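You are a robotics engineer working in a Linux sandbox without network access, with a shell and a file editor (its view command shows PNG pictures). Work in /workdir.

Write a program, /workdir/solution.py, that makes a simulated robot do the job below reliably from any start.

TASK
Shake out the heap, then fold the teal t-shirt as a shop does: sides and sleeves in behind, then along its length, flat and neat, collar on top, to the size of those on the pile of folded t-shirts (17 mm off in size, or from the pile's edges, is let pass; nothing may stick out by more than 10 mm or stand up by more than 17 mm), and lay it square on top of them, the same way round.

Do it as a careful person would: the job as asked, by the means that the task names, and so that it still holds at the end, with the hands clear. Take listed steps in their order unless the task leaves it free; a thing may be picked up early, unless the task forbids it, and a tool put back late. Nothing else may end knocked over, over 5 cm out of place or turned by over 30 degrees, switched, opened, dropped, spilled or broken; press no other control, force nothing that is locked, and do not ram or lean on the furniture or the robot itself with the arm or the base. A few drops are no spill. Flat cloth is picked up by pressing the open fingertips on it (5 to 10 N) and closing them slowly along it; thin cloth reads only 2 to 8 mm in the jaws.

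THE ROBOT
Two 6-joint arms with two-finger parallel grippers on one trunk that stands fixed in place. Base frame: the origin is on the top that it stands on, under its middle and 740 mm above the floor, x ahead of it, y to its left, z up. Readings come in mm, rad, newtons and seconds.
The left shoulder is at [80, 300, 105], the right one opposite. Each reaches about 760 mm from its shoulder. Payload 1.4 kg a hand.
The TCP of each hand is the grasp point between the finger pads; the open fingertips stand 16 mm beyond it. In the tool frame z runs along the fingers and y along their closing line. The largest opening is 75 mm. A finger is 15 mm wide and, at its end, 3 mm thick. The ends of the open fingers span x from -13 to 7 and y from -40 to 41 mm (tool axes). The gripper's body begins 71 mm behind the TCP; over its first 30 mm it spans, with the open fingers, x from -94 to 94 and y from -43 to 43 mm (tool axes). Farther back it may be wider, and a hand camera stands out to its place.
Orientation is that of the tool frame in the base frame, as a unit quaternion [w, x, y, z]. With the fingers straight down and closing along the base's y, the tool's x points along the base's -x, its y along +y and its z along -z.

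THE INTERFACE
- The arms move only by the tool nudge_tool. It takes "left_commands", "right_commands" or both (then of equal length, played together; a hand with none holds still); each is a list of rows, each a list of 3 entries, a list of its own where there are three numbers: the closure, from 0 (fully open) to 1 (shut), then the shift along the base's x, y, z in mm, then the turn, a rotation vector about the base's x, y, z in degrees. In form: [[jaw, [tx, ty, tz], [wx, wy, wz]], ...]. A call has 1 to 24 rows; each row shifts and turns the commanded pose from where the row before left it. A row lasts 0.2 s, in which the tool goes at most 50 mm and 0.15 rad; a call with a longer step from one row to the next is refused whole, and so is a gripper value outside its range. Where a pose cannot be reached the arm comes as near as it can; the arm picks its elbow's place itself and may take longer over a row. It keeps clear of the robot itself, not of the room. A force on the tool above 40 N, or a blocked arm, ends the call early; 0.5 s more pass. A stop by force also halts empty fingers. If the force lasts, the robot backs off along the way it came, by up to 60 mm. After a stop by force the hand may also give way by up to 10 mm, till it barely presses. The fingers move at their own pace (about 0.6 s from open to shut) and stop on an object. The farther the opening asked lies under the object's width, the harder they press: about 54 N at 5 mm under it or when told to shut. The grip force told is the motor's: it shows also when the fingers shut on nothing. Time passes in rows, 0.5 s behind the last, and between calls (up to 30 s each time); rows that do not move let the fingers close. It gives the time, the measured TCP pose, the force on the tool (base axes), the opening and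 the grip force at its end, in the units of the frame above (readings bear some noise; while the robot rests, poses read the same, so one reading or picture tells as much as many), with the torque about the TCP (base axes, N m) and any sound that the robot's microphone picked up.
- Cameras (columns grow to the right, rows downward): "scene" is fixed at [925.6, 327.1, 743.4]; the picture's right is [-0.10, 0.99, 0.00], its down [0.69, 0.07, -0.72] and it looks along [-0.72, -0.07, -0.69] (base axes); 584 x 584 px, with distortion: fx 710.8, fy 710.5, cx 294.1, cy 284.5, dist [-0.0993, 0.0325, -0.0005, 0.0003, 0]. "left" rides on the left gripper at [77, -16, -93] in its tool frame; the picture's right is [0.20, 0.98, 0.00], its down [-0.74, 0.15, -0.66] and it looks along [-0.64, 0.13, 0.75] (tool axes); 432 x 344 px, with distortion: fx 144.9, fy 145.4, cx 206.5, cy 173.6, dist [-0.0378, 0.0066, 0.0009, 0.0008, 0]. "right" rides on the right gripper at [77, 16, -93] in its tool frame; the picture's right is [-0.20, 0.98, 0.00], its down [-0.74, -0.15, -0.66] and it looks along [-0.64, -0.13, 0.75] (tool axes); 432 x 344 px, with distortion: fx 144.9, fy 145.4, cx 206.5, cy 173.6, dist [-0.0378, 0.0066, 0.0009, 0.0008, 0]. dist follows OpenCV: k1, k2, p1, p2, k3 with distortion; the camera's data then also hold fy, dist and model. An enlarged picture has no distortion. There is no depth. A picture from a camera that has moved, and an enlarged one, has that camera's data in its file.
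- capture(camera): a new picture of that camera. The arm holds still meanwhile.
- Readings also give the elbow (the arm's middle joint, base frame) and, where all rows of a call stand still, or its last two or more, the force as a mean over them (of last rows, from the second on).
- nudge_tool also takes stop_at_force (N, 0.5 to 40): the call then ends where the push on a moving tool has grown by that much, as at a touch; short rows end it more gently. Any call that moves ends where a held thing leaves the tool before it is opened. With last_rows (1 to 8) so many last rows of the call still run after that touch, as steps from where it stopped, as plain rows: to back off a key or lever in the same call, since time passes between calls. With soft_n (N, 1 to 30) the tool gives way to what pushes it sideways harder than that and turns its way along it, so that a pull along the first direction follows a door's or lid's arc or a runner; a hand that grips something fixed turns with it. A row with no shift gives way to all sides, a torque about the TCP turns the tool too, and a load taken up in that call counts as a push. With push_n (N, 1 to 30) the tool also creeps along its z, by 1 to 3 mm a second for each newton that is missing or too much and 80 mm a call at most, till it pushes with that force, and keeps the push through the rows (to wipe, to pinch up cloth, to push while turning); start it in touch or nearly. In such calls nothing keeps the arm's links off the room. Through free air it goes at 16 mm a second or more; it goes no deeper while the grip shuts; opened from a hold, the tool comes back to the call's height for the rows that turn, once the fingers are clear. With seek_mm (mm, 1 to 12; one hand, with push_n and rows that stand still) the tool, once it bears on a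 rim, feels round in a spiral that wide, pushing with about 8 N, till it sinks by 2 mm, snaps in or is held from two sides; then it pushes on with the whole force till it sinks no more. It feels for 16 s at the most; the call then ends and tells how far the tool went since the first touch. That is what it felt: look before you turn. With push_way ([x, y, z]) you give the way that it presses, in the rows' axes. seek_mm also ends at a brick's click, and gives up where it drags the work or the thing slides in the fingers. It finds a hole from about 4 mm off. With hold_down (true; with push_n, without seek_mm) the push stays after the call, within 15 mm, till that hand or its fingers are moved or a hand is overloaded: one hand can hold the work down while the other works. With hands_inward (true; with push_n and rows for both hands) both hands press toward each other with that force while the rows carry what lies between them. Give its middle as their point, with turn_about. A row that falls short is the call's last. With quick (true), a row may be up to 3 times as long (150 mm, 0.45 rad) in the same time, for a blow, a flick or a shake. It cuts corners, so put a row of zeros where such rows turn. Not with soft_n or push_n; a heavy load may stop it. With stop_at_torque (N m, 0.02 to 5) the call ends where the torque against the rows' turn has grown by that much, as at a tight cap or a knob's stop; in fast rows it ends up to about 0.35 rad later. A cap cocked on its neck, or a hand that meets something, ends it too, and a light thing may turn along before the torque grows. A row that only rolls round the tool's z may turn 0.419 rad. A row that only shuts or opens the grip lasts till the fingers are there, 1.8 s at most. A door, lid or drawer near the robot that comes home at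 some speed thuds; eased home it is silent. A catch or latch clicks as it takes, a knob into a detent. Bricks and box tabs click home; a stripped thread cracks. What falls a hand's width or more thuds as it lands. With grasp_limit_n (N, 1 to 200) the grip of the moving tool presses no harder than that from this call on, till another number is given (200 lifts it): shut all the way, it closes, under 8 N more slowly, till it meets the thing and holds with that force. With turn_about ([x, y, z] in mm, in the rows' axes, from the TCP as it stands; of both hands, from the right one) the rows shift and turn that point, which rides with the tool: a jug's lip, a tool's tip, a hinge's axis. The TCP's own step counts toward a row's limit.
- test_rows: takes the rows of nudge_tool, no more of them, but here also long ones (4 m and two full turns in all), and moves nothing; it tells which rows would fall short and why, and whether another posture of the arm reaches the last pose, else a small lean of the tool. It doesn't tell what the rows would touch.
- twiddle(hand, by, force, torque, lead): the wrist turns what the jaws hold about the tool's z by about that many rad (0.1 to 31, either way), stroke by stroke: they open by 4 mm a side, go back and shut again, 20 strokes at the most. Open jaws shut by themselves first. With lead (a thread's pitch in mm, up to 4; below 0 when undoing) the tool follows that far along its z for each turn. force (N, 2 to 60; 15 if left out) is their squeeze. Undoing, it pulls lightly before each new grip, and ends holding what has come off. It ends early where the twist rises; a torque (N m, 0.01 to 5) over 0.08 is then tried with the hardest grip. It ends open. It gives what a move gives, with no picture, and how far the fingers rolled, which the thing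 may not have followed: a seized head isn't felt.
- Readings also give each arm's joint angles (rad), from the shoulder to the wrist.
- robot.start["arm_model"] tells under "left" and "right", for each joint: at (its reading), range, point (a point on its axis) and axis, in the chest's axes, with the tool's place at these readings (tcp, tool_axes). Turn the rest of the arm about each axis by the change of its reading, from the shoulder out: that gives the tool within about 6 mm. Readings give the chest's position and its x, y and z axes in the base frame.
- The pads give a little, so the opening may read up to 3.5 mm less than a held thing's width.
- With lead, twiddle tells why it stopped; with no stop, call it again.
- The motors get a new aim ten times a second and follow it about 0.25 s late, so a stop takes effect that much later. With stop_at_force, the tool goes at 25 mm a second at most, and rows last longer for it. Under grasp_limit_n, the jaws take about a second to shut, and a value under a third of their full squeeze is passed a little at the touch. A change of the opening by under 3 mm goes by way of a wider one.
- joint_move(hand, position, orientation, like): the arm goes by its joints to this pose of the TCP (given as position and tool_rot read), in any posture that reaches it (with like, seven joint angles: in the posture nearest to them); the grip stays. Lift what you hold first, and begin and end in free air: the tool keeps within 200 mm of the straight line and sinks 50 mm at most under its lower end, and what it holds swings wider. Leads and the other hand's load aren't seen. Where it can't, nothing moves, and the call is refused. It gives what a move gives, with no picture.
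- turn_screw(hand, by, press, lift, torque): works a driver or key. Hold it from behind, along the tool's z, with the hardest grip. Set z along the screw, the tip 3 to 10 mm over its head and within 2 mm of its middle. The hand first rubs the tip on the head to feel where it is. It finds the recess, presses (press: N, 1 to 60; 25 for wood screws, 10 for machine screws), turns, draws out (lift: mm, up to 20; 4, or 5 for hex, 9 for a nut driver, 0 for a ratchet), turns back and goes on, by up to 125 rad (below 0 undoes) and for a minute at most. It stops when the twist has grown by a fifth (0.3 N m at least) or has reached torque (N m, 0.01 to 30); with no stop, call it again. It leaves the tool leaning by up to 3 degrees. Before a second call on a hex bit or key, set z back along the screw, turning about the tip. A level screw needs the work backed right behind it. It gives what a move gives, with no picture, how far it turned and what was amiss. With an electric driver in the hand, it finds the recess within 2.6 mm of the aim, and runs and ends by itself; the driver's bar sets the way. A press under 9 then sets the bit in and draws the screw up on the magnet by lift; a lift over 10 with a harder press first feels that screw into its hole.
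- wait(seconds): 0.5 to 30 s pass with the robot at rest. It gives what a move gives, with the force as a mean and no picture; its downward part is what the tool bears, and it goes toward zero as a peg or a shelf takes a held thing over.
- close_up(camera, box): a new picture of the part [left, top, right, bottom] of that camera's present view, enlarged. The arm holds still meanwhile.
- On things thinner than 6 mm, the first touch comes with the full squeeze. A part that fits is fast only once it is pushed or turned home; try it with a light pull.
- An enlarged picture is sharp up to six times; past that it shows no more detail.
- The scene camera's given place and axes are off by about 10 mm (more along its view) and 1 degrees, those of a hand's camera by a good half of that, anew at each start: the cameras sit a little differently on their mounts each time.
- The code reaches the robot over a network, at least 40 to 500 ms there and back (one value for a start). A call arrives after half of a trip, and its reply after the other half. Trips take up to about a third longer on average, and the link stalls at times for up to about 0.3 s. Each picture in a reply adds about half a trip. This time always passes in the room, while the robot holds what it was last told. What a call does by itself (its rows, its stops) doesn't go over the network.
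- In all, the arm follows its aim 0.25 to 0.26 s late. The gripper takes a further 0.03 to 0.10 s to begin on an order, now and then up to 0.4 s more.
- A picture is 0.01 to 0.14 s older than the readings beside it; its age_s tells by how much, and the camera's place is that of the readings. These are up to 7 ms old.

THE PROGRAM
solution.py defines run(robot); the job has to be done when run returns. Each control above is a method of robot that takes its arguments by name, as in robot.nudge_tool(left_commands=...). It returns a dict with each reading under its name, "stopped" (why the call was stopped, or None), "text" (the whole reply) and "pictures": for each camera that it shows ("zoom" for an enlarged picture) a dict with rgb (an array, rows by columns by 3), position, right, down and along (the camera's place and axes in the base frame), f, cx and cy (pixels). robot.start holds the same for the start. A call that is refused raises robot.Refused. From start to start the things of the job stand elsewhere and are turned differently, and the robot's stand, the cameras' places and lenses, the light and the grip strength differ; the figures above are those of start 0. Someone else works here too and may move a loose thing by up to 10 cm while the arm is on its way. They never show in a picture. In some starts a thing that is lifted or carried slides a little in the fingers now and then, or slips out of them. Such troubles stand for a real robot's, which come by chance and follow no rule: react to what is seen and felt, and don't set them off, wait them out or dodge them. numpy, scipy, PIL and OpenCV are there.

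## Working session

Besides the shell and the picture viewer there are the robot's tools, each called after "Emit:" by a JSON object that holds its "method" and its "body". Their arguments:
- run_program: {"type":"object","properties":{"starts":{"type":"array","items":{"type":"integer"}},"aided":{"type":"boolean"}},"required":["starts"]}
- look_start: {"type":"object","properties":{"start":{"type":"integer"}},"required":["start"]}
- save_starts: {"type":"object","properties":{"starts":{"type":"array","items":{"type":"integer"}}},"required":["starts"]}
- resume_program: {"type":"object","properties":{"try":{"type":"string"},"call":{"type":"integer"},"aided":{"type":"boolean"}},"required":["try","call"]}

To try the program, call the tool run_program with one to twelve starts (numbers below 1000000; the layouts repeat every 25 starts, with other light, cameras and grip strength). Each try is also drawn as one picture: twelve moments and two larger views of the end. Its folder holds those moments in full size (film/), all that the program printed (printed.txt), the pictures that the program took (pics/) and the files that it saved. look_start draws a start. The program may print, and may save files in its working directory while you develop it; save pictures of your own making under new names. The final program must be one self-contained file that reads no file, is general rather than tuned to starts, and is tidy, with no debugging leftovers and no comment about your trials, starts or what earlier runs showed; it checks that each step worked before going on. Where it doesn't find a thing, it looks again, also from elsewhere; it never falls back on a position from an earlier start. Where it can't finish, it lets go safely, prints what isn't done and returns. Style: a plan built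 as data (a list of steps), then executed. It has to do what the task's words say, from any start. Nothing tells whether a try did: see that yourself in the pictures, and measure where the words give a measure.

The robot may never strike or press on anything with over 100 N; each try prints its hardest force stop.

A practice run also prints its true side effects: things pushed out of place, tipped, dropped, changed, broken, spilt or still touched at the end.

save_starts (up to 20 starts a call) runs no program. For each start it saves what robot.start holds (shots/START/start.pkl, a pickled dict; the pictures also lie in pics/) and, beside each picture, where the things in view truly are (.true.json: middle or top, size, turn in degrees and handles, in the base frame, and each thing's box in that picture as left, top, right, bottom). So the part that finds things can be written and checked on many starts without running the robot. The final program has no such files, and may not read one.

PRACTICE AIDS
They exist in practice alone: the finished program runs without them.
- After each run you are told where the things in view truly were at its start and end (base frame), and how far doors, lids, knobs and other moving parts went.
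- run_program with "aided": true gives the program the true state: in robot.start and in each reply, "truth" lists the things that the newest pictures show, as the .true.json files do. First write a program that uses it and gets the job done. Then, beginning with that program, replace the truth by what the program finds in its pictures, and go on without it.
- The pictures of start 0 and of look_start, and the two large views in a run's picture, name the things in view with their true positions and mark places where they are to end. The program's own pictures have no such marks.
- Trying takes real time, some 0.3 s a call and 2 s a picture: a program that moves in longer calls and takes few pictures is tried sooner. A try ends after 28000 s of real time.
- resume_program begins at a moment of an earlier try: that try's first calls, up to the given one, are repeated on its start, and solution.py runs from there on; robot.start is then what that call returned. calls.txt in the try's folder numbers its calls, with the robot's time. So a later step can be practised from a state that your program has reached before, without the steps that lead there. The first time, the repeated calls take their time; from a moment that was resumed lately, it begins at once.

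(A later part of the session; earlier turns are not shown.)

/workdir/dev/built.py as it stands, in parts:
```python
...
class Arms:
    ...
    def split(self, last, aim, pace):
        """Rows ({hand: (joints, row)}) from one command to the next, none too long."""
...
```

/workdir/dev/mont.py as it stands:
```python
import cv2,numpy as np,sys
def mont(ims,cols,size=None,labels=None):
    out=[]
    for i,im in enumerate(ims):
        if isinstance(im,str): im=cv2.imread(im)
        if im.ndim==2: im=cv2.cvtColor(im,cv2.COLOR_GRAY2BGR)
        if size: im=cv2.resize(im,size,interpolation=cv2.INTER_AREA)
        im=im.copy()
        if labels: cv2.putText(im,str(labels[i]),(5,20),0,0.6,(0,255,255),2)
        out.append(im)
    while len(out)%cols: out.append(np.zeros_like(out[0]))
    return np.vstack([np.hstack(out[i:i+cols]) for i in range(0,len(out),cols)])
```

Emit:
{"method": "run_program", "body": {"starts": [2,5,9,11,13,14,15,16,18,19,22,23], "aided": true}}

```text
start 2: the program ran to its end; ended at 337 s after 185 calls; force stops 0; side effects: tee is still touched; picture: runs/048_start2/film.png
truly, at the start (base frame, mm): teal t-shirt middle [490.0, 146.0, 32.0], its own corners (two of the hem, then the upper outer ends) [[430.0, 198.0, 1.0], [488.0, 154.0, 1.0], [455.0, 42.0, 1.0], [505.0, 239.0, 1.0]], the middle of its top edge [533.0, 71.0, 5.0], 20% lying open; folded orange t-shirt middle [259.0, -157.0, 31.0], turned 23.0 degrees; folded blue t-shirt middle [250.0, -153.0, 10.0], turned 20.0 degrees; lid middle [212.0, 622.0, 126.0], turned 45.0 degrees; pickle crock middle [212.0, 622.0, 61.0], turned 45.0 degrees; stone mortar middle [99.0, 523.0, 45.0], turned 45.0 degrees
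truly, at the end (base frame, mm): teal t-shirt middle [307.0, 270.0, 228.0], its own corners (two of the hem, then the upper outer ends) [[248.0, 203.0, 361.0], [439.0, 317.0, 292.0], [439.0, 343.0, 51.0], [225.0, 185.0, 204.0]], the middle of its top edge [248.0, 267.0, 104.0], 16% lying open; lid middle [212.0, 622.0, 126.0], turned 45.0 degrees; stone mortar middle [99.0, 523.0, 45.0], turned 45.0 degrees

start 5: the program ran to its end; ended at 446 s after 205 calls; force stops 0; side effects: none; picture: runs/048_start5/film.png
truly, at the start (base frame, mm): teal t-shirt middle [490.0, 146.0, 32.0], its own corners (two of the hem, then the upper outer ends) [[430.0, 198.0, 1.0], [488.0, 154.0, 1.0], [455.0, 42.0, 1.0], [505.0, 239.0, 1.0]], the middle of its top edge [533.0, 71.0, 5.0], 20% lying open; folded orange t-shirt middle [270.0, -171.0, 31.0], turned 56.0 degrees; folded blue t-shirt middle [253.0, -172.0, 10.0], turned 53.0 degrees; lid middle [212.0, 622.0, 126.0], turned 45.0 degrees; pickle crock middle [212.0, 622.0, 61.0], turned 45.0 degrees; stone mortar middle [99.0, 523.0, 45.0], turned 45.0 degrees
truly, at the end (base frame, mm): teal t-shirt middle [330.0, 291.0, 23.0], its own corners (two of the hem, then the upper outer ends) [[208.0, 193.0, 60.0], [458.0, 366.0, 52.0], [473.0, 352.0, 7.0], [234.0, 165.0, 2.0]], the middle of its top edge [331.0, 296.0, 2.0], 23% lying open; folded orange t-shirt middle [272.0, -180.0, 31.0], turned 53.0 degrees; lid middle [212.0, 622.0, 126.0], turned 45.0 degrees; folded blue t-shirt middle [253.0, -178.0, 10.0], turned 51.0 degrees

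start 9: the program ran to its end; ended at 513 s after 248 calls; force stops 0; side effects: none; picture: runs/048_start9/film.png
truly, at the start (base frame, mm): teal t-shirt middle [490.0, 146.0, 32.0], its own corners (two of the hem, then the upper outer ends) [[430.0, 198.0, 1.0], [488.0, 154.0, 1.0], [455.0, 42.0, 1.0], [505.0, 239.0, 1.0]], the middle of its top edge [533.0, 71.0, 5.0], 20% lying open; folded orange t-shirt middle [204.0, -88.0, 31.0], turned 55.0 degrees; folded blue t-shirt middle [188.0, -89.0, 10.0], turned 52.0 degrees; lid middle [212.0, 622.0, 126.0], turned 45.0 degrees; pickle crock middle [212.0, 622.0, 61.0], turned 45.0 degrees; stone mortar middle [99.0, 523.0, 45.0], turned 45.0 degrees
truly, at the end (base frame, mm): teal t-shirt middle [395.0, 93.0, 11.0], its own corners (two of the hem, then the upper outer ends) [[492.0, -80.0, 7.0], [577.0, -27.0, 2.0], [345.0, 148.0, 1.0], [311.0, 165.0, 1.0]], the middle of its top edge [299.0, 250.0, 2.0], 53% lying open; folded orange t-shirt middle [203.0, -90.0, 31.0], turned 54.0 degrees; folded blue t-shirt middle [187.0, -91.0, 10.0], turned 52.0 degrees

start 11: the program ran to its end; ended at 374 s after 173 calls; force stops 0; side effects: none; picture: runs/048_start11/film.png
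truly, at the start (base frame, mm): teal t-shirt middle [472.0, 137.0, 32.0], its own corners (two of the hem, then the upper outer ends) [[531.0, 84.0, 1.0], [474.0, 129.0, 1.0], [507.0, 241.0, 1.0], [457.0, 44.0, 1.0]], the middle of its top edge [429.0, 212.0, 5.0], 21% lying open; folded orange t-shirt middle [262.0, -156.0, 31.0], turned 39.0 degrees; folded blue t-shirt middle [257.0, -147.0, 10.0], turned 37.0 degrees; lid middle [212.0, 622.0, 126.0], turned 45.0 degrees; pickle crock middle [212.0, 622.0, 61.0], turned 45.0 degrees; stone mortar middle [99.0, 523.0, 45.0], turned 45.0 degrees
truly, at the end (base frame, mm): teal t-shirt middle [366.0, 326.0, 20.0], its own corners (two of the hem, then the upper outer ends) [[322.0, 219.0, 21.0], [419.0, 469.0, 27.0], [436.0, 476.0, 1.0], [382.0, 155.0, 1.0]], the middle of its top edge [381.0, 339.0, 8.0], 24% lying open; lid middle [212.0, 622.0, 126.0], turned 45.0 degrees; folded orange t-shirt middle [265.0, -157.0, 31.0], turned 39.0 degrees; folded blue t-shirt middle [259.0, -148.0, 10.0], turned 36.0 degrees; pickle crock middle [212.0, 622.0, 61.0], turned 45.0 degrees

start 13: the program ran to its end; ended at 354 s after 183 calls; force stops 0; side effects: none; picture: runs/048_start13/film.png
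truly, at the start (base frame, mm): teal t-shirt middle [472.0, 137.0, 32.0], its own corners (two of the hem, then the upper outer ends) [[531.0, 84.0, 1.0], [474.0, 129.0, 1.0], [507.0, 241.0, 1.0], [457.0, 44.0, 1.0]], the middle of its top edge [429.0, 212.0, 5.0], 21% lying open; folded orange t-shirt middle [253.0, -120.0, 31.0], turned 73.0 degrees; folded blue t-shirt middle [245.0, -119.0, 10.0], turned 71.0 degrees; lid middle [212.0, 622.0, 126.0], turned 45.0 degrees; pickle crock middle [212.0, 622.0, 61.0], turned 45.0 degrees; stone mortar middle [99.0, 523.0, 45.0], turned 45.0 degrees
truly, at the end (base frame, mm): teal t-shirt middle [317.0, 150.0, 32.0], its own corners (two of the hem, then the upper outer ends) [[272.0, 98.0, 2.0], [302.0, 135.0, 1.0], [363.0, 129.0, 1.0], [271.0, 117.0, 26.0]], the middle of its top edge [307.0, 192.0, 5.0], 15% lying open; folded orange t-shirt middle [243.0, -134.0, 31.0], turned 62.0 degrees; folded blue t-shirt middle [243.0, -121.0, 10.0], turned 69.0 degrees; lid middle [212.0, 622.0, 126.0], turned 45.0 degrees

start 14: the program ran to its end; ended at 306 s after 172 calls; force stops 0; side effects: none; picture: runs/048_start14/film.png
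truly, at the start (base frame, mm): teal t-shirt middle [490.0, 146.0, 32.0], its own corners (two of the hem, then the upper outer ends) [[430.0, 198.0, 1.0], [488.0, 154.0, 1.0], [455.0, 42.0, 1.0], [505.0, 239.0, 1.0]], the middle of its top edge [533.0, 71.0, 5.0], 20% lying open; folded orange t-shirt middle [250.0, -169.0, 31.0], turned 60.0 degrees; folded blue t-shirt middle [235.0, -171.0, 10.0], turned 57.0 degrees; lid middle [212.0, 622.0, 126.0], turned 45.0 degrees; pickle crock middle [212.0, 622.0, 61.0], turned 45.0 degrees; stone mortar middle [99.0, 523.0, 45.0], turned 45.0 degrees
truly, at the end (base frame, mm): teal t-shirt middle [474.0, 166.0, 11.0], its own corners (two of the hem, then the upper outer ends) [[304.0, 215.0, 16.0], [511.0, 385.0, 2.0], [582.0, 298.0, 1.0], [375.0, -61.0, 7.0]], the middle of its top edge [405.0, 133.0, 2.0], 48% lying open; folded orange t-shirt middle [246.0, -176.0, 31.0], turned 57.0 degrees; folded blue t-shirt middle [234.0, -172.0, 10.0], turned 57.0 degrees

start 15: the program ran to its end; ended at 369 s after 197 calls; force stops 0; side effects: none; picture: runs/048_start15/film.png
truly, at the start (base frame, mm): teal t-shirt middle [490.0, 146.0, 32.0], its own corners (two of the hem, then the upper outer ends) [[430.0, 198.0, 1.0], [488.0, 154.0, 1.0], [455.0, 42.0, 1.0], [505.0, 239.0, 1.0]], the middle of its top edge [533.0, 71.0, 5.0], 20% lying open; folded orange t-shirt middle [222.0, -110.0, 31.0], turned 21.0 degrees; folded blue t-shirt middle [212.0, -107.0, 10.0], turned 19.0 degrees; lid middle [212.0, 622.0, 126.0], turned 45.0 degrees; pickle crock middle [212.0, 622.0, 61.0], turned 45.0 degrees; stone mortar middle [99.0, 523.0, 45.0], turned 45.0 degrees
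truly, at the end (base frame, mm): teal t-shirt middle [472.0, 155.0, 7.0], its own corners (two of the hem, then the upper outer ends) [[390.0, 382.0, 2.0], [227.0, 134.0, 10.0], [418.0, -85.0, 6.0], [679.0, 295.0, 20.0]], the middle of its top edge [478.0, 164.0, 18.0], 69% lying open; folded orange t-shirt middle [263.0, -124.0, 31.0], turned 20.0 degrees; folded blue t-shirt middle [212.0, -107.0, 10.0], turned 19.0 degrees

start 16: the program ran to its end; ended at 343 s after 213 calls; force stops 0; side effects: none; picture: runs/048_start16/film.png
truly, at the start (base frame, mm): teal t-shirt middle [490.0, 146.0, 32.0], its own corners (two of the hem, then the upper outer ends) [[430.0, 198.0, 1.0], [488.0, 154.0, 1.0], [455.0, 42.0, 1.0], [505.0, 239.0, 1.0]], the middle of its top edge [533.0, 71.0, 5.0], 20% lying open; folded orange t-shirt middle [219.0, -107.0, 31.0], turned 38.0 degrees; folded blue t-shirt middle [215.0, -98.0, 10.0], turned 36.0 degrees; lid middle [212.0, 622.0, 126.0], turned 45.0 degrees; pickle crock middle [212.0, 622.0, 61.0], turned 45.0 degrees; stone mortar middle [99.0, 523.0, 45.0], turned 45.0 degrees
truly, at the end (base frame, mm): teal t-shirt middle [431.0, 171.0, 5.0], its own corners (two of the hem, then the upper outer ends) [[225.0, 339.0, 2.0], [216.0, 33.0, 2.0], [526.0, 18.0, 1.0], [536.0, 364.0, 1.0]], the middle of its top edge [626.0, 164.0, 2.0], 90% lying open; folded orange t-shirt middle [218.0, -110.0, 31.0], turned 41.0 degrees; folded blue t-shirt middle [214.0, -98.0, 10.0], turned 36.0 degrees

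start 18: the program ran to its end; ended at 339 s after 198 calls; force stops 0; side effects: none; picture: runs/048_start18/film.png
truly, at the start (base frame, mm): teal t-shirt middle [490.0, 146.0, 32.0], its own corners (two of the hem, then the upper outer ends) [[430.0, 198.0, 1.0], [488.0, 154.0, 1.0], [455.0, 42.0, 1.0], [505.0, 239.0, 1.0]], the middle of its top edge [533.0, 71.0, 5.0], 20% lying open; folded orange t-shirt middle [226.0, -106.0, 31.0], turned 45.0 degrees; folded blue t-shirt middle [217.0, -101.0, 10.0], turned 43.0 degrees; lid middle [212.0, 622.0, 126.0], turned 45.0 degrees; pickle crock middle [212.0, 622.0, 61.0], turned 45.0 degrees; stone mortar middle [99.0, 523.0, 45.0], turned 45.0 degrees
truly, at the end (base frame, mm): teal t-shirt middle [422.0, 292.0, 18.0], its own corners (two of the hem, then the upper outer ends) [[419.0, 232.0, 10.0], [435.0, 225.0, 22.0], [434.0, 431.0, 29.0], [309.0, 170.0, 15.0]], the middle of its top edge [408.0, 319.0, 9.0], 34% lying open; folded orange t-shirt middle [231.0, -120.0, 31.0], turned 38.0 degrees; lid middle [212.0, 622.0, 126.0], turned 45.0 degrees; folded blue t-shirt middle [219.0, -103.0, 10.0], turned 41.0 degrees

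start 19: the program ran to its end; ended at 298 s after 161 calls; force stops 0; side effects: none; picture: runs/048_start19/film.png
truly, at the start (base frame, mm): teal t-shirt middle [490.0, 146.0, 32.0], its own corners (two of the hem, then the upper outer ends) [[430.0, 198.0, 1.0], [488.0, 154.0, 1.0], [455.0, 42.0, 1.0], [505.0, 239.0, 1.0]], the middle of its top edge [533.0, 71.0, 5.0], 20% lying open; folded orange t-shirt middle [258.0, -188.0, 31.0], turned 56.0 degrees; folded blue t-shirt middle [242.0, -189.0, 10.0], turned 53.0 degrees; lid middle [212.0, 622.0, 126.0], turned 45.0 degrees; pickle crock middle [212.0, 622.0, 61.0], turned 45.0 degrees; stone mortar middle [99.0, 523.0, 45.0], turned 45.0 degrees
truly, at the end (base frame, mm): teal t-shirt middle [367.0, 346.0, 26.0], its own corners (two of the hem, then the upper outer ends) [[297.0, 299.0, 19.0], [393.0, 261.0, 4.0], [345.0, 180.0, 1.0], [404.0, 393.0, 22.0]], the middle of its top edge [399.0, 343.0, 18.0], 23% lying open; lid middle [212.0, 622.0, 126.0], turned 45.0 degrees; folded orange t-shirt middle [258.0, -188.0, 31.0], turned 56.0 degrees; folded blue t-shirt middle [242.0, -189.0, 10.0], turned 53.0 degrees; pickle crock middle [212.0, 622.0, 61.0], turned 45.0 degrees

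start 22: the program ran to its end; ended at 359 s after 190 calls; force stops 0; side effects: none; picture: runs/048_start22/film.png
truly, at the start (base frame, mm): teal t-shirt middle [490.0, 146.0, 32.0], its own corners (two of the hem, then the upper outer ends) [[430.0, 198.0, 1.0], [488.0, 154.0, 1.0], [455.0, 42.0, 1.0], [505.0, 239.0, 1.0]], the middle of its top edge [533.0, 71.0, 5.0], 20% lying open; folded orange t-shirt middle [245.0, -135.0, 31.0], turned 32.0 degrees; folded blue t-shirt middle [239.0, -127.0, 10.0], turned 29.0 degrees; lid middle [212.0, 622.0, 126.0], turned 45.0 degrees; pickle crock middle [212.0, 622.0, 61.0], turned 45.0 degrees; stone mortar middle [99.0, 523.0, 45.0], turned 45.0 degrees
truly, at the end (base frame, mm): teal t-shirt middle [433.0, 178.0, 8.0], its own corners (two of the hem, then the upper outer ends) [[401.0, -90.0, 9.0], [331.0, 191.0, 1.0], [633.0, 329.0, 14.0], [207.0, 190.0, 11.0]], the middle of its top edge [423.0, 338.0, 2.0], 61% lying open; folded orange t-shirt middle [237.0, -143.0, 31.0], turned 21.0 degrees; folded blue t-shirt middle [235.0, -134.0, 10.0], turned 24.0 degrees

start 23: the program ran to its end; ended at 333 s after 180 calls; force stops 0; side effects: none; picture: runs/048_start23/film.png
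truly, at the start (base frame, mm): teal t-shirt middle [472.0, 137.0, 32.0], its own corners (two of the hem, then the upper outer ends) [[531.0, 84.0, 1.0], [474.0, 129.0, 1.0], [507.0, 241.0, 1.0], [457.0, 44.0, 1.0]], the middle of its top edge [429.0, 212.0, 5.0], 21% lying open; folded orange t-shirt middle [251.0, -115.0, 31.0], turned 77.0 degrees; folded blue t-shirt middle [243.0, -115.0, 10.0], turned 74.0 degrees; lid middle [212.0, 622.0, 126.0], turned 45.0 degrees; pickle crock middle [212.0, 622.0, 61.0], turned 45.0 degrees; stone mortar middle [99.0, 523.0, 45.0], turned 45.0 degrees
truly, at the end (base frame, mm): teal t-shirt middle [390.0, 228.0, 17.0], its own corners (two of the hem, then the upper outer ends) [[350.0, 1.0, 2.0], [395.0, 181.0, 2.0], [446.0, 442.0, 14.0], [296.0, 129.0, 9.0]], the middle of its top edge [377.0, 319.0, 4.0], 35% lying open; folded orange t-shirt middle [243.0, -120.0, 31.0], turned 76.0 degrees; folded blue t-shirt middle [242.0, -116.0, 10.0], turned 73.0 degrees
```

```bash
cd /workdir/runs; mkdir -p ../data/048; for d in 048_*; do s=${d#048_start}; mkdir -p ../data/048/$s; cp $d/k*.pkl $d/log.txt $d/top*.png $d/gl*.jpg ../data/048/$s/; done; du -sh ../data/048; for s in 2 5 9 11 13 14 15 16 18 19 22 23; do echo "=== $s"; grep -E '^(OP|TROUBLE|CRASH|  stance|RESULT|END)' 048_start$s/log.txt | cut -c1-110 | sed 's/  stance \([0-9]*\).*/(\1)/' | tr '\n' ' '; echo; done
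```

```text
191M	../data/048
=== 2
OP rope (69) OP sleeves (12) OP hem (49) TROUBLE an arm fell short OP rope (109) OP hem (56) TROUBLE an arm fell short OP hem (330) TROUBLE stopped in row 13 (left hand): the arm was blocked (arm near the other arm); the commanded pose is now TROUBLE again an arm fell short TROUBLE again an arm fell short TROUBLE again an arm fell short 
=== 5
OP rope (68) OP sleeves (13) OP hem (49) TROUBLE an arm fell short OP rope (98) OP sleeves (34) OP hem (49) OP hem (49) TROUBLE an arm fell short 
=== 9
OP rope (54) OP rope (104) OP ends (29) TROUBLE an arm fell short OP sleeves (10) OP ends (8) OP hem (50) OP fold_first_side 38 (573) OP fold_second_side 45 (9) OP fold_onto_pile 48 (96) TROUBLE the fingers caught too little cloth 
=== 11
OP rope (56) OP sleeves (11) OP rope (70) OP sleeves (33) OP hem (49) TROUBLE an arm fell short OP rope (43) 
=== 13
OP rope (54) OP sleeves (9) OP hem (50) TROUBLE an arm fell short TROUBLE again an arm fell short OP rope (96) OP hem (63) TROUBLE an arm fell short OP sleeves (11) TROUBLE stopped in row 5 (left hand): the held thing left the tool; the commanded pose is now the measured one 
=== 14
OP rope (71) OP sleeves (13) OP hem (51) TROUBLE an arm fell short OP hem (242) TROUBLE an arm fell short OP rope (104) OP sleeves (45) 
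=== 15
OP rope (67) OP sleeves (11) OP hem (50) OP ends (582) OP sleeves (31) TROUBLE the fingers caught too little cloth OP ends (8) OP sleeves (69) 
=== 16
OP rope (56) OP ends (9) OP rope (66) OP ends (19) OP sleeves (111) TROUBLE the fingers caught too little cloth OP ends (8) OP sleeves (145) OP hem (50) 
=== 18
OP rope (68) OP sleeves (12) OP hem (50) TROUBLE an arm fell short OP rope (95) OP rope (82) TROUBLE an arm fell short OP rope (104) OP rope (65) 
=== 19
OP rope (69) OP rope (56) TROUBLE the shirt is not in sight TROUBLE again the shirt is not in sight TROUBLE again the shirt is not in sight TROUBLE again the shirt is not in sight OP rope (56) 
=== 22
OP rope (69) OP sleeves (15) OP hem (49) TROUBLE an arm fell short TROUBLE again an arm fell short OP rope (95) OP ends (37) OP sleeves (276) TROUBLE an arm fell short OP ends (8) 
=== 23
OP rope (55) OP sleeves (10) OP hem (57) TROUBLE an arm fell short OP rope (119) OP sleeves (28) OP rope (54) 
```

```bash
cd /workdir/dev; cat > tops.py <<'E'
import sys,glob,os; sys.path.insert(0,'/workdir/dev')
from mont import *
run=sys.argv[1]; S=sys.argv[2].split(','); w=int(sys.argv[3]) if len(sys.argv)>3 else 300; rows=[]
for s in S:
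    d=f'/workdir/runs/{run}_start{s}'; d=d if glob.glob(d+'/top*') else f'/workdir/data/{run}/{s}'
    fs=sorted(glob.glob(d+'/top*.png')); rows.append([(cv2.imread(f)[30:330,60:440],f'{s}:{f[-7:-4]}') for f in fs])
n=int(sys.argv[4]) if len(sys.argv)>4 else max(map(len,rows)); ims=[]; lab=[]
for r in rows:
    r=r+[(np.zeros((10,10,3),np.uint8),'')]*(-len(r)%n); ims+=[a for a,b in r]; lab+=[b for a,b in r]
cv2.imwrite('/workdir/dev/m1.png',mont(ims,n,(w,int(w*300/380)),lab))
E
python tops.py 048 2,5,9,11,13,14 280 8
```

```text
(no output)
```

View /workdir/dev/m1.png

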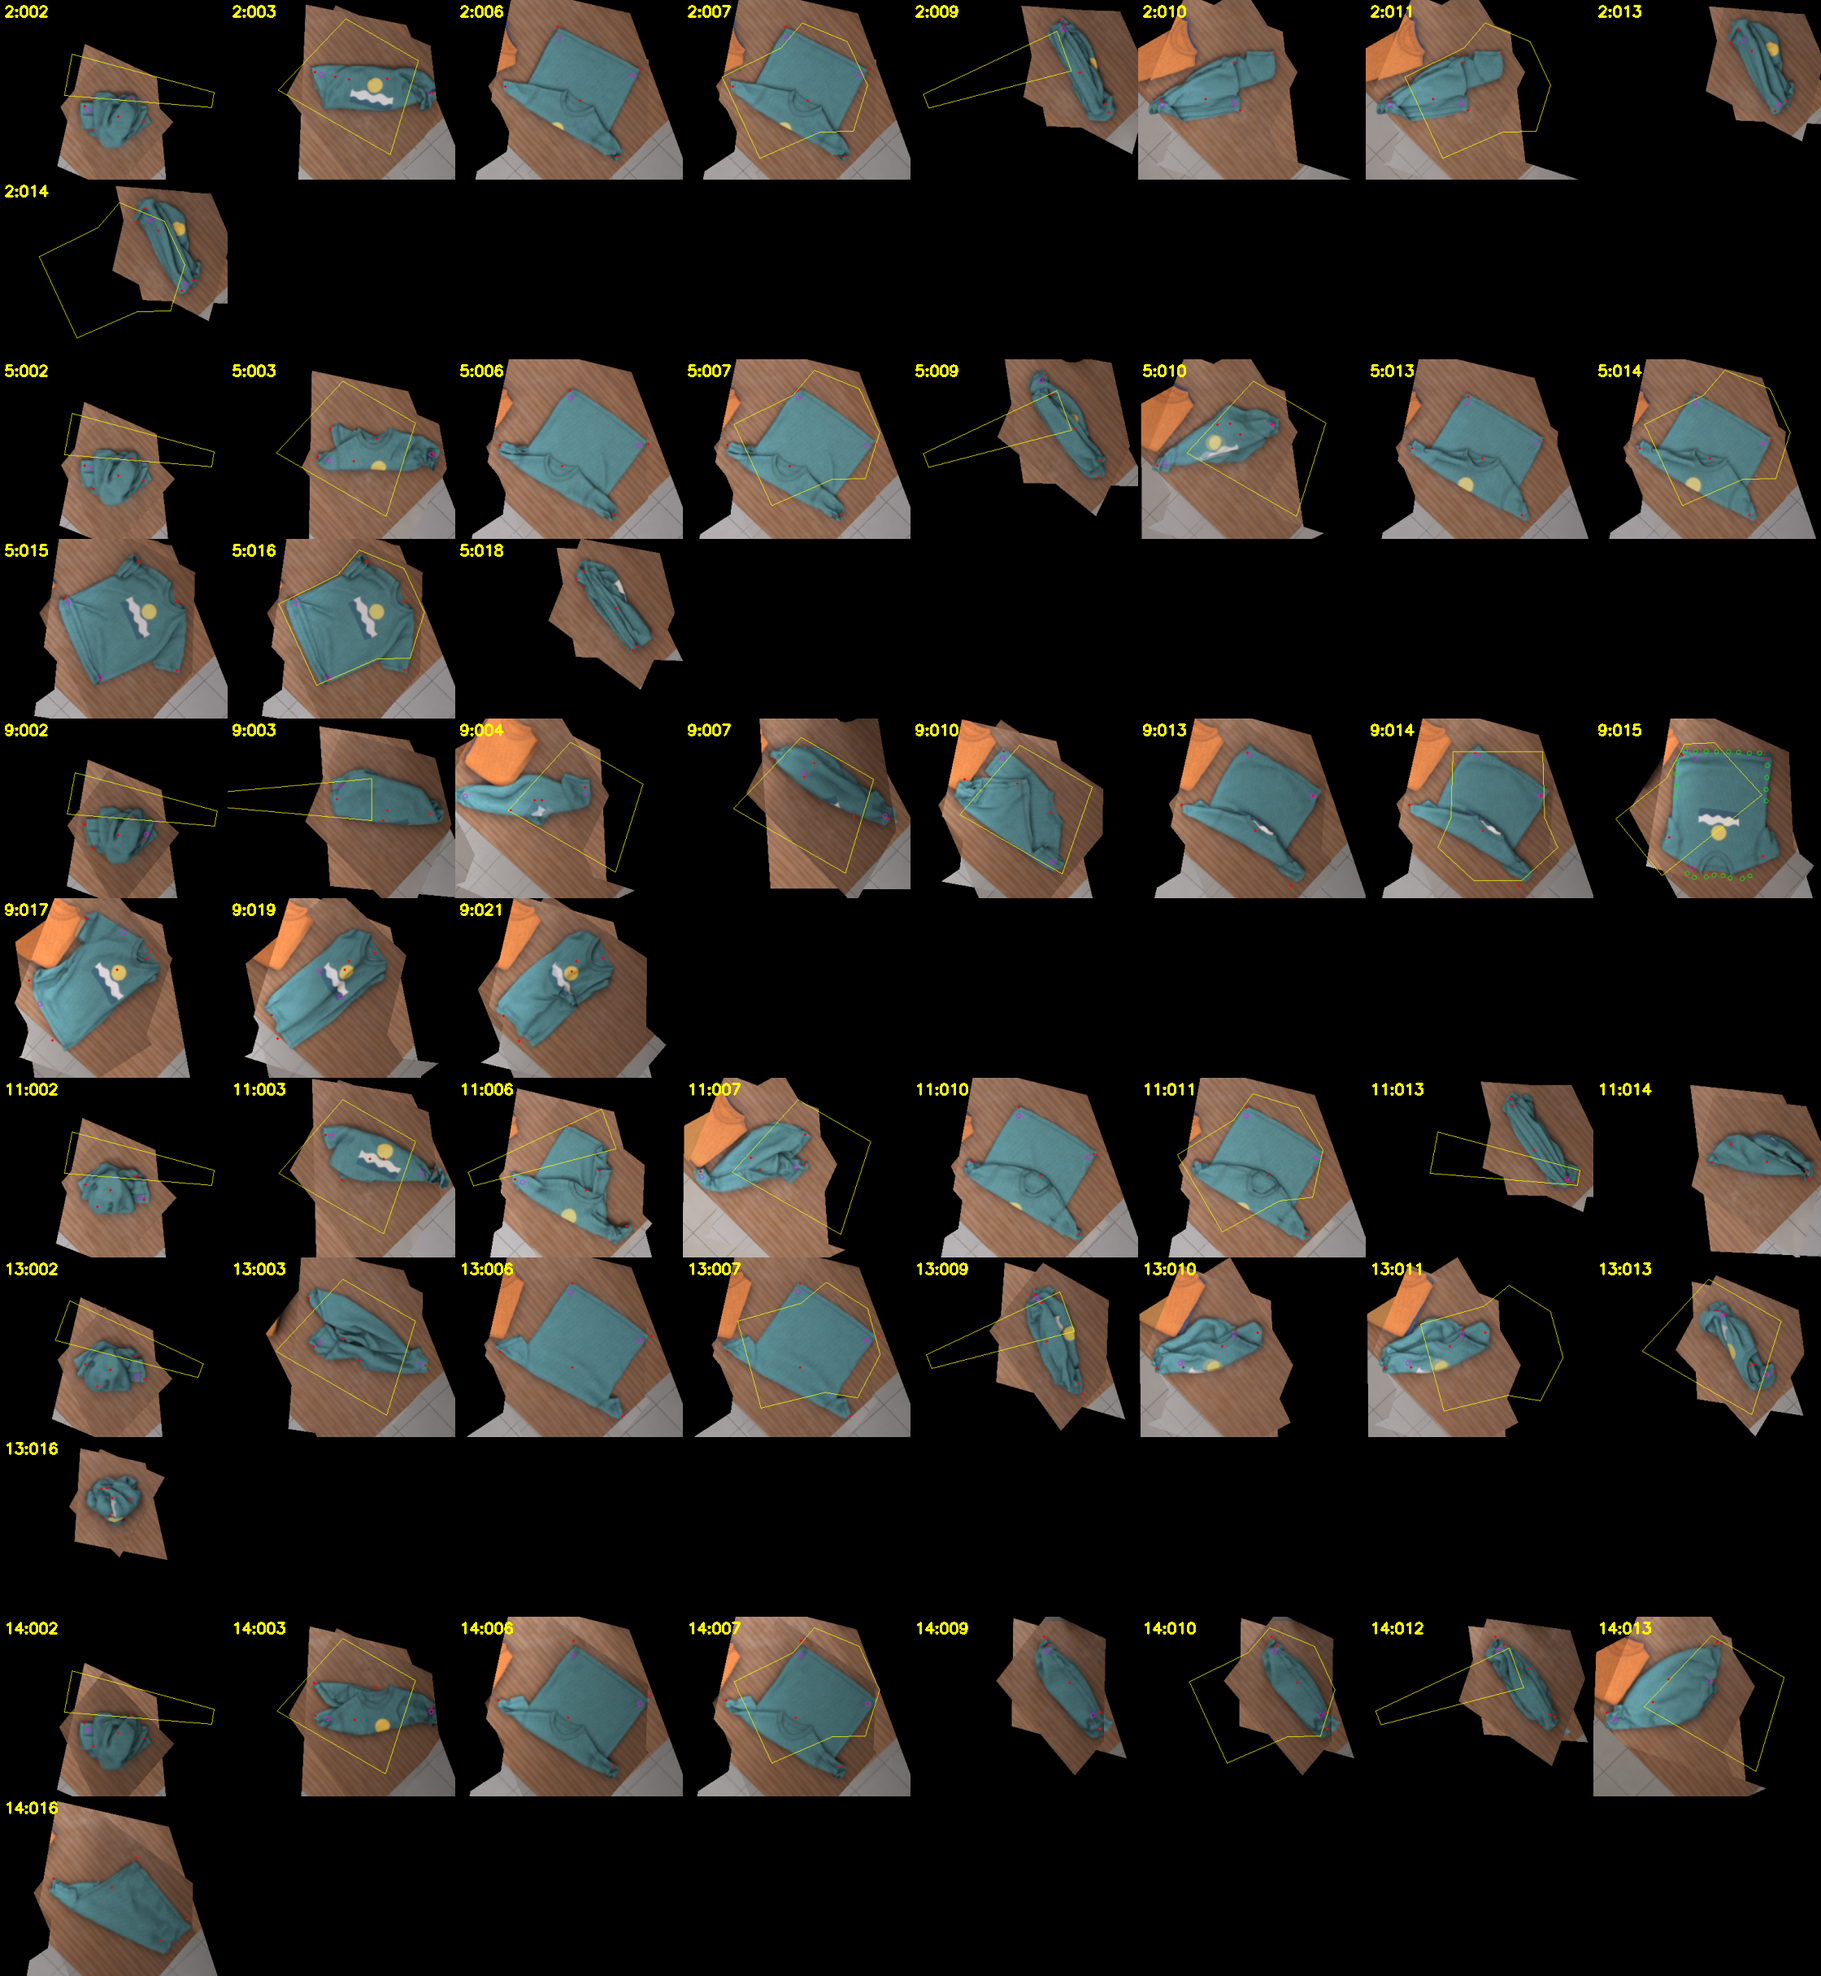

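```bash
cd /workdir/runs; for s in 2 5 13; do grep -B9 -m1 'TROUBLE an arm' 048_start$s/log.txt | cut -c1-420; echo; done; grep -h -o "\['.*" 048_start*/log.txt | grep -v "yaw" | sed 's/[0-9.-]\+/N/g' | sort | uniq -c | sort -rn | cut -c1-300 | head -20
```

```text
  pinch.shut t=150.0 r18 | l 349,352,3 e -1,2,-1 F -2,0,10 op 2.9 | r 225,109,6 e -1,3,2 F -2,-1,9 op 2.8 gap 107  
  pinch.shut t=150.9 r9 | l 349,352,3 e -1,2,-1 F -2,-2,11 op 2.9 | r 225,109,6 e -1,3,2 F -2,-1,9 op 2.8 gap 107  
  carry.carry t=156.5 r53 | l 397,302,441 e -3,-2,-9 F 1,0,2 op 2.5 | r 399,27,457 e -1,-8,8 F 0,1,0 op 2.6 gap 111  
     gl007 [[[384,12,444],[383,311,430],[387,330,151],[432,-38,186]],[446,151,86]] 0.18 468.0
  sun in scene 696 0
  place 480,-20 -65 cost 287
  carry.carry t=162.5 r54 | l 433,395,440 e 0,-4,0 F -1,-2,-1 op 2.5 | r 213,238,433 e 23,-48,-7 F -1,0,1 op 2.6 gap 81  
  carry.carry t=163.6 r18 | l 435,407,434 e 3,8,-6 F -1,-2,-1 op 2.2 | r 192,280,434 e 3,-5,-6 F 1,0,1 op 2.6 gap 47  
  carry.carry t=164.8 r21 | l 435,404,433 e -167,367,423 F -1,-1,-2 op 2.2 | r 193,282,435 e -165,359,425 F -1,-2,-1 op 2.6 gap 46  ['left hand out of reach, approached as far as the arm can: row 1 (row 1: the arm would meet the other arm; short by 9.0 mm and 0.052 rad)', 'right hand out of reach, approached as far as the arm can: row 1 (row 1: the arm would meet the other arm; short by 6.0 mm and 0.07 rad)']
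TROUBLE an arm fell short

  pinch.press t=174.3 r18 | l 386,369,2 e -2,-1,-2 F -1,0,7 op 37.2 | r 231,145,9 e 3,1,5 F 0,-1,10 op 37.8 gap 101  
  pinch.shut t=176.3 r19 | l 385,370,2 e -3,0,-2 F -1,0,8 op 3.1 | r 228,149,9 e 0,5,5 F -1,-2,8 op 1.8 gap 98  
  pinch.shut t=177.5 r11 | l 385,370,2 e -3,0,-2 F -1,0,7 op 3.1 | r 228,149,9 e 0,5,5 F 0,-1,7 op 1.8 gap 98  
  carry.carry t=183.1 r44 | l 396,299,442 e -4,-8,-8 F 0,-1,2 op 2.9 | r 404,28,449 e 4,-5,-1 F 2,1,1 op 1.8 gap 103  
     gl007 [[[379,28,446],[396,311,420],[379,333,150],[404,7,141]],[442,155,77]] 0.17 461.0
  sun in scene 696 0
  place 440,20 -65 cost 217
  carry.carry t=189.8 r50 | l 402,434,442 e -2,2,-1 F -1,-2,-3 op 2.9 | r 181,275,428 e 35,-49,-12 F -1,-1,-1 op 1.8 gap 49  
  carry.carry t=191.1 r8 | l 396,439,438 e 0,-2,-2 F 0,0,-1 op 2.9 | r 179,284,432 e 32,-40,-8 F 1,-4,-2 op 1.8 gap 46  ['right hand out of reach, approached as far as the arm can: row 1 (row 1: the arm would meet the other arm; short by 18.0 mm and 0.052 rad)']
TROUBLE an arm fell short

  pinch.shut t=160.9 r20 | l 375,373,3 e -1,1,-1 F -2,0,8 op 4.6 | r 213,146,9 e -1,4,5 F -2,-2,9 op 3.0 gap 94  
  pinch.shut t=161.9 r15 | l 375,374,3 e -1,2,-1 F -2,-1,9 op 4.6 | r 213,147,9 e -1,5,5 F -2,-2,9 op 3.0 gap 94  
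  carry.carry t=167.5 r56 | l 398,297,442 e -2,-7,-8 F 1,0,2 op 3.8 | r 400,25,453 e 0,-10,3 F 0,0,-2 op 2.8 gap 106  
     gl007 [[[407,23,429],[386,322,427],[405,364,153],[431,-11,159]],[446,162,80]] 0.19 461.0
  sun in scene 696 0
  place 450,10 -75 cost 412
  carry.carry t=173.9 r43 | l 470,413,443 e -3,-2,-3 F 1,0,1 op 3.8 | r 263,256,426 e 8,10,-16 F 0,2,0 op 2.7 gap 86  
  carry.carry t=177.1 r23 | l 475,432,444 e -2,1,4 F 0,0,0 op 3.7 | r 223,359,439 e 7,-2,-1 F 0,-4,-1 op 2.7 gap 32  
  carry.carry t=178.8 r14 | l 479,435,408 e -86,308,305 F -2,-2,-3 op 3.7 | r 228,357,434 e -73,296,328 F 0,-3,0 op 2.7 gap 39  ['right hand out of reach, approached as far as the arm can: row 3 (row 3: the arm would meet the other arm; short by 12.0 mm and 0.105 rad)']
TROUBLE an arm fell short

      7 ['right hand out of reach, approached as far as the arm can: row N (row N: the arm would meet the other arm; short by N mm and N rad)']
      7 ['left hand out of reach, approached as far as the arm can: row N (row N: the arm would meet the other arm; short by N mm and N rad)', 'right hand out of reach, approached as far as the arm can: row N (row N: the arm would meet the other arm; short by N mm and N rad)']
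      3 ['left hand out of reach, approached as far as the arm can: row N (row N: the arm would meet the other arm; short by N mm and N rad)']
      2 ['the left forearm leant on something, up to N N']
      1 ['the right forearm leant on something, up to N N']
      1 ['right hand out of reach, approached as far as the arm can: row N (row N: the arm would meet the other arm; short by N mm and N rad)', 'the right wrist leant on something, up to N N']
      1 ['right hand out of reach, approached as far as the arm can: row N (row N: joint N at its end (N is at the shoulder); short by N mm and N rad)']
      1 ['left hand out of reach, approached as far as the arm can: row N (row N: the arm would meet the other arm; short by N mm and N rad)', 'right hand out of reach, approached as far as the arm can: row N (row N: the arm would meet the other arm; short by N mm and N rad)', 'the left forearm lean
      1 ['left hand out of reach, approached as far as the arm can: row N (row N: joint N at its end (N is at the shoulder); short by N mm and N rad)']
```

```bash
cd /workdir/dev; python tops.py 048 15,16,18,19,22,23 280 8
```

```text
(no output)
```

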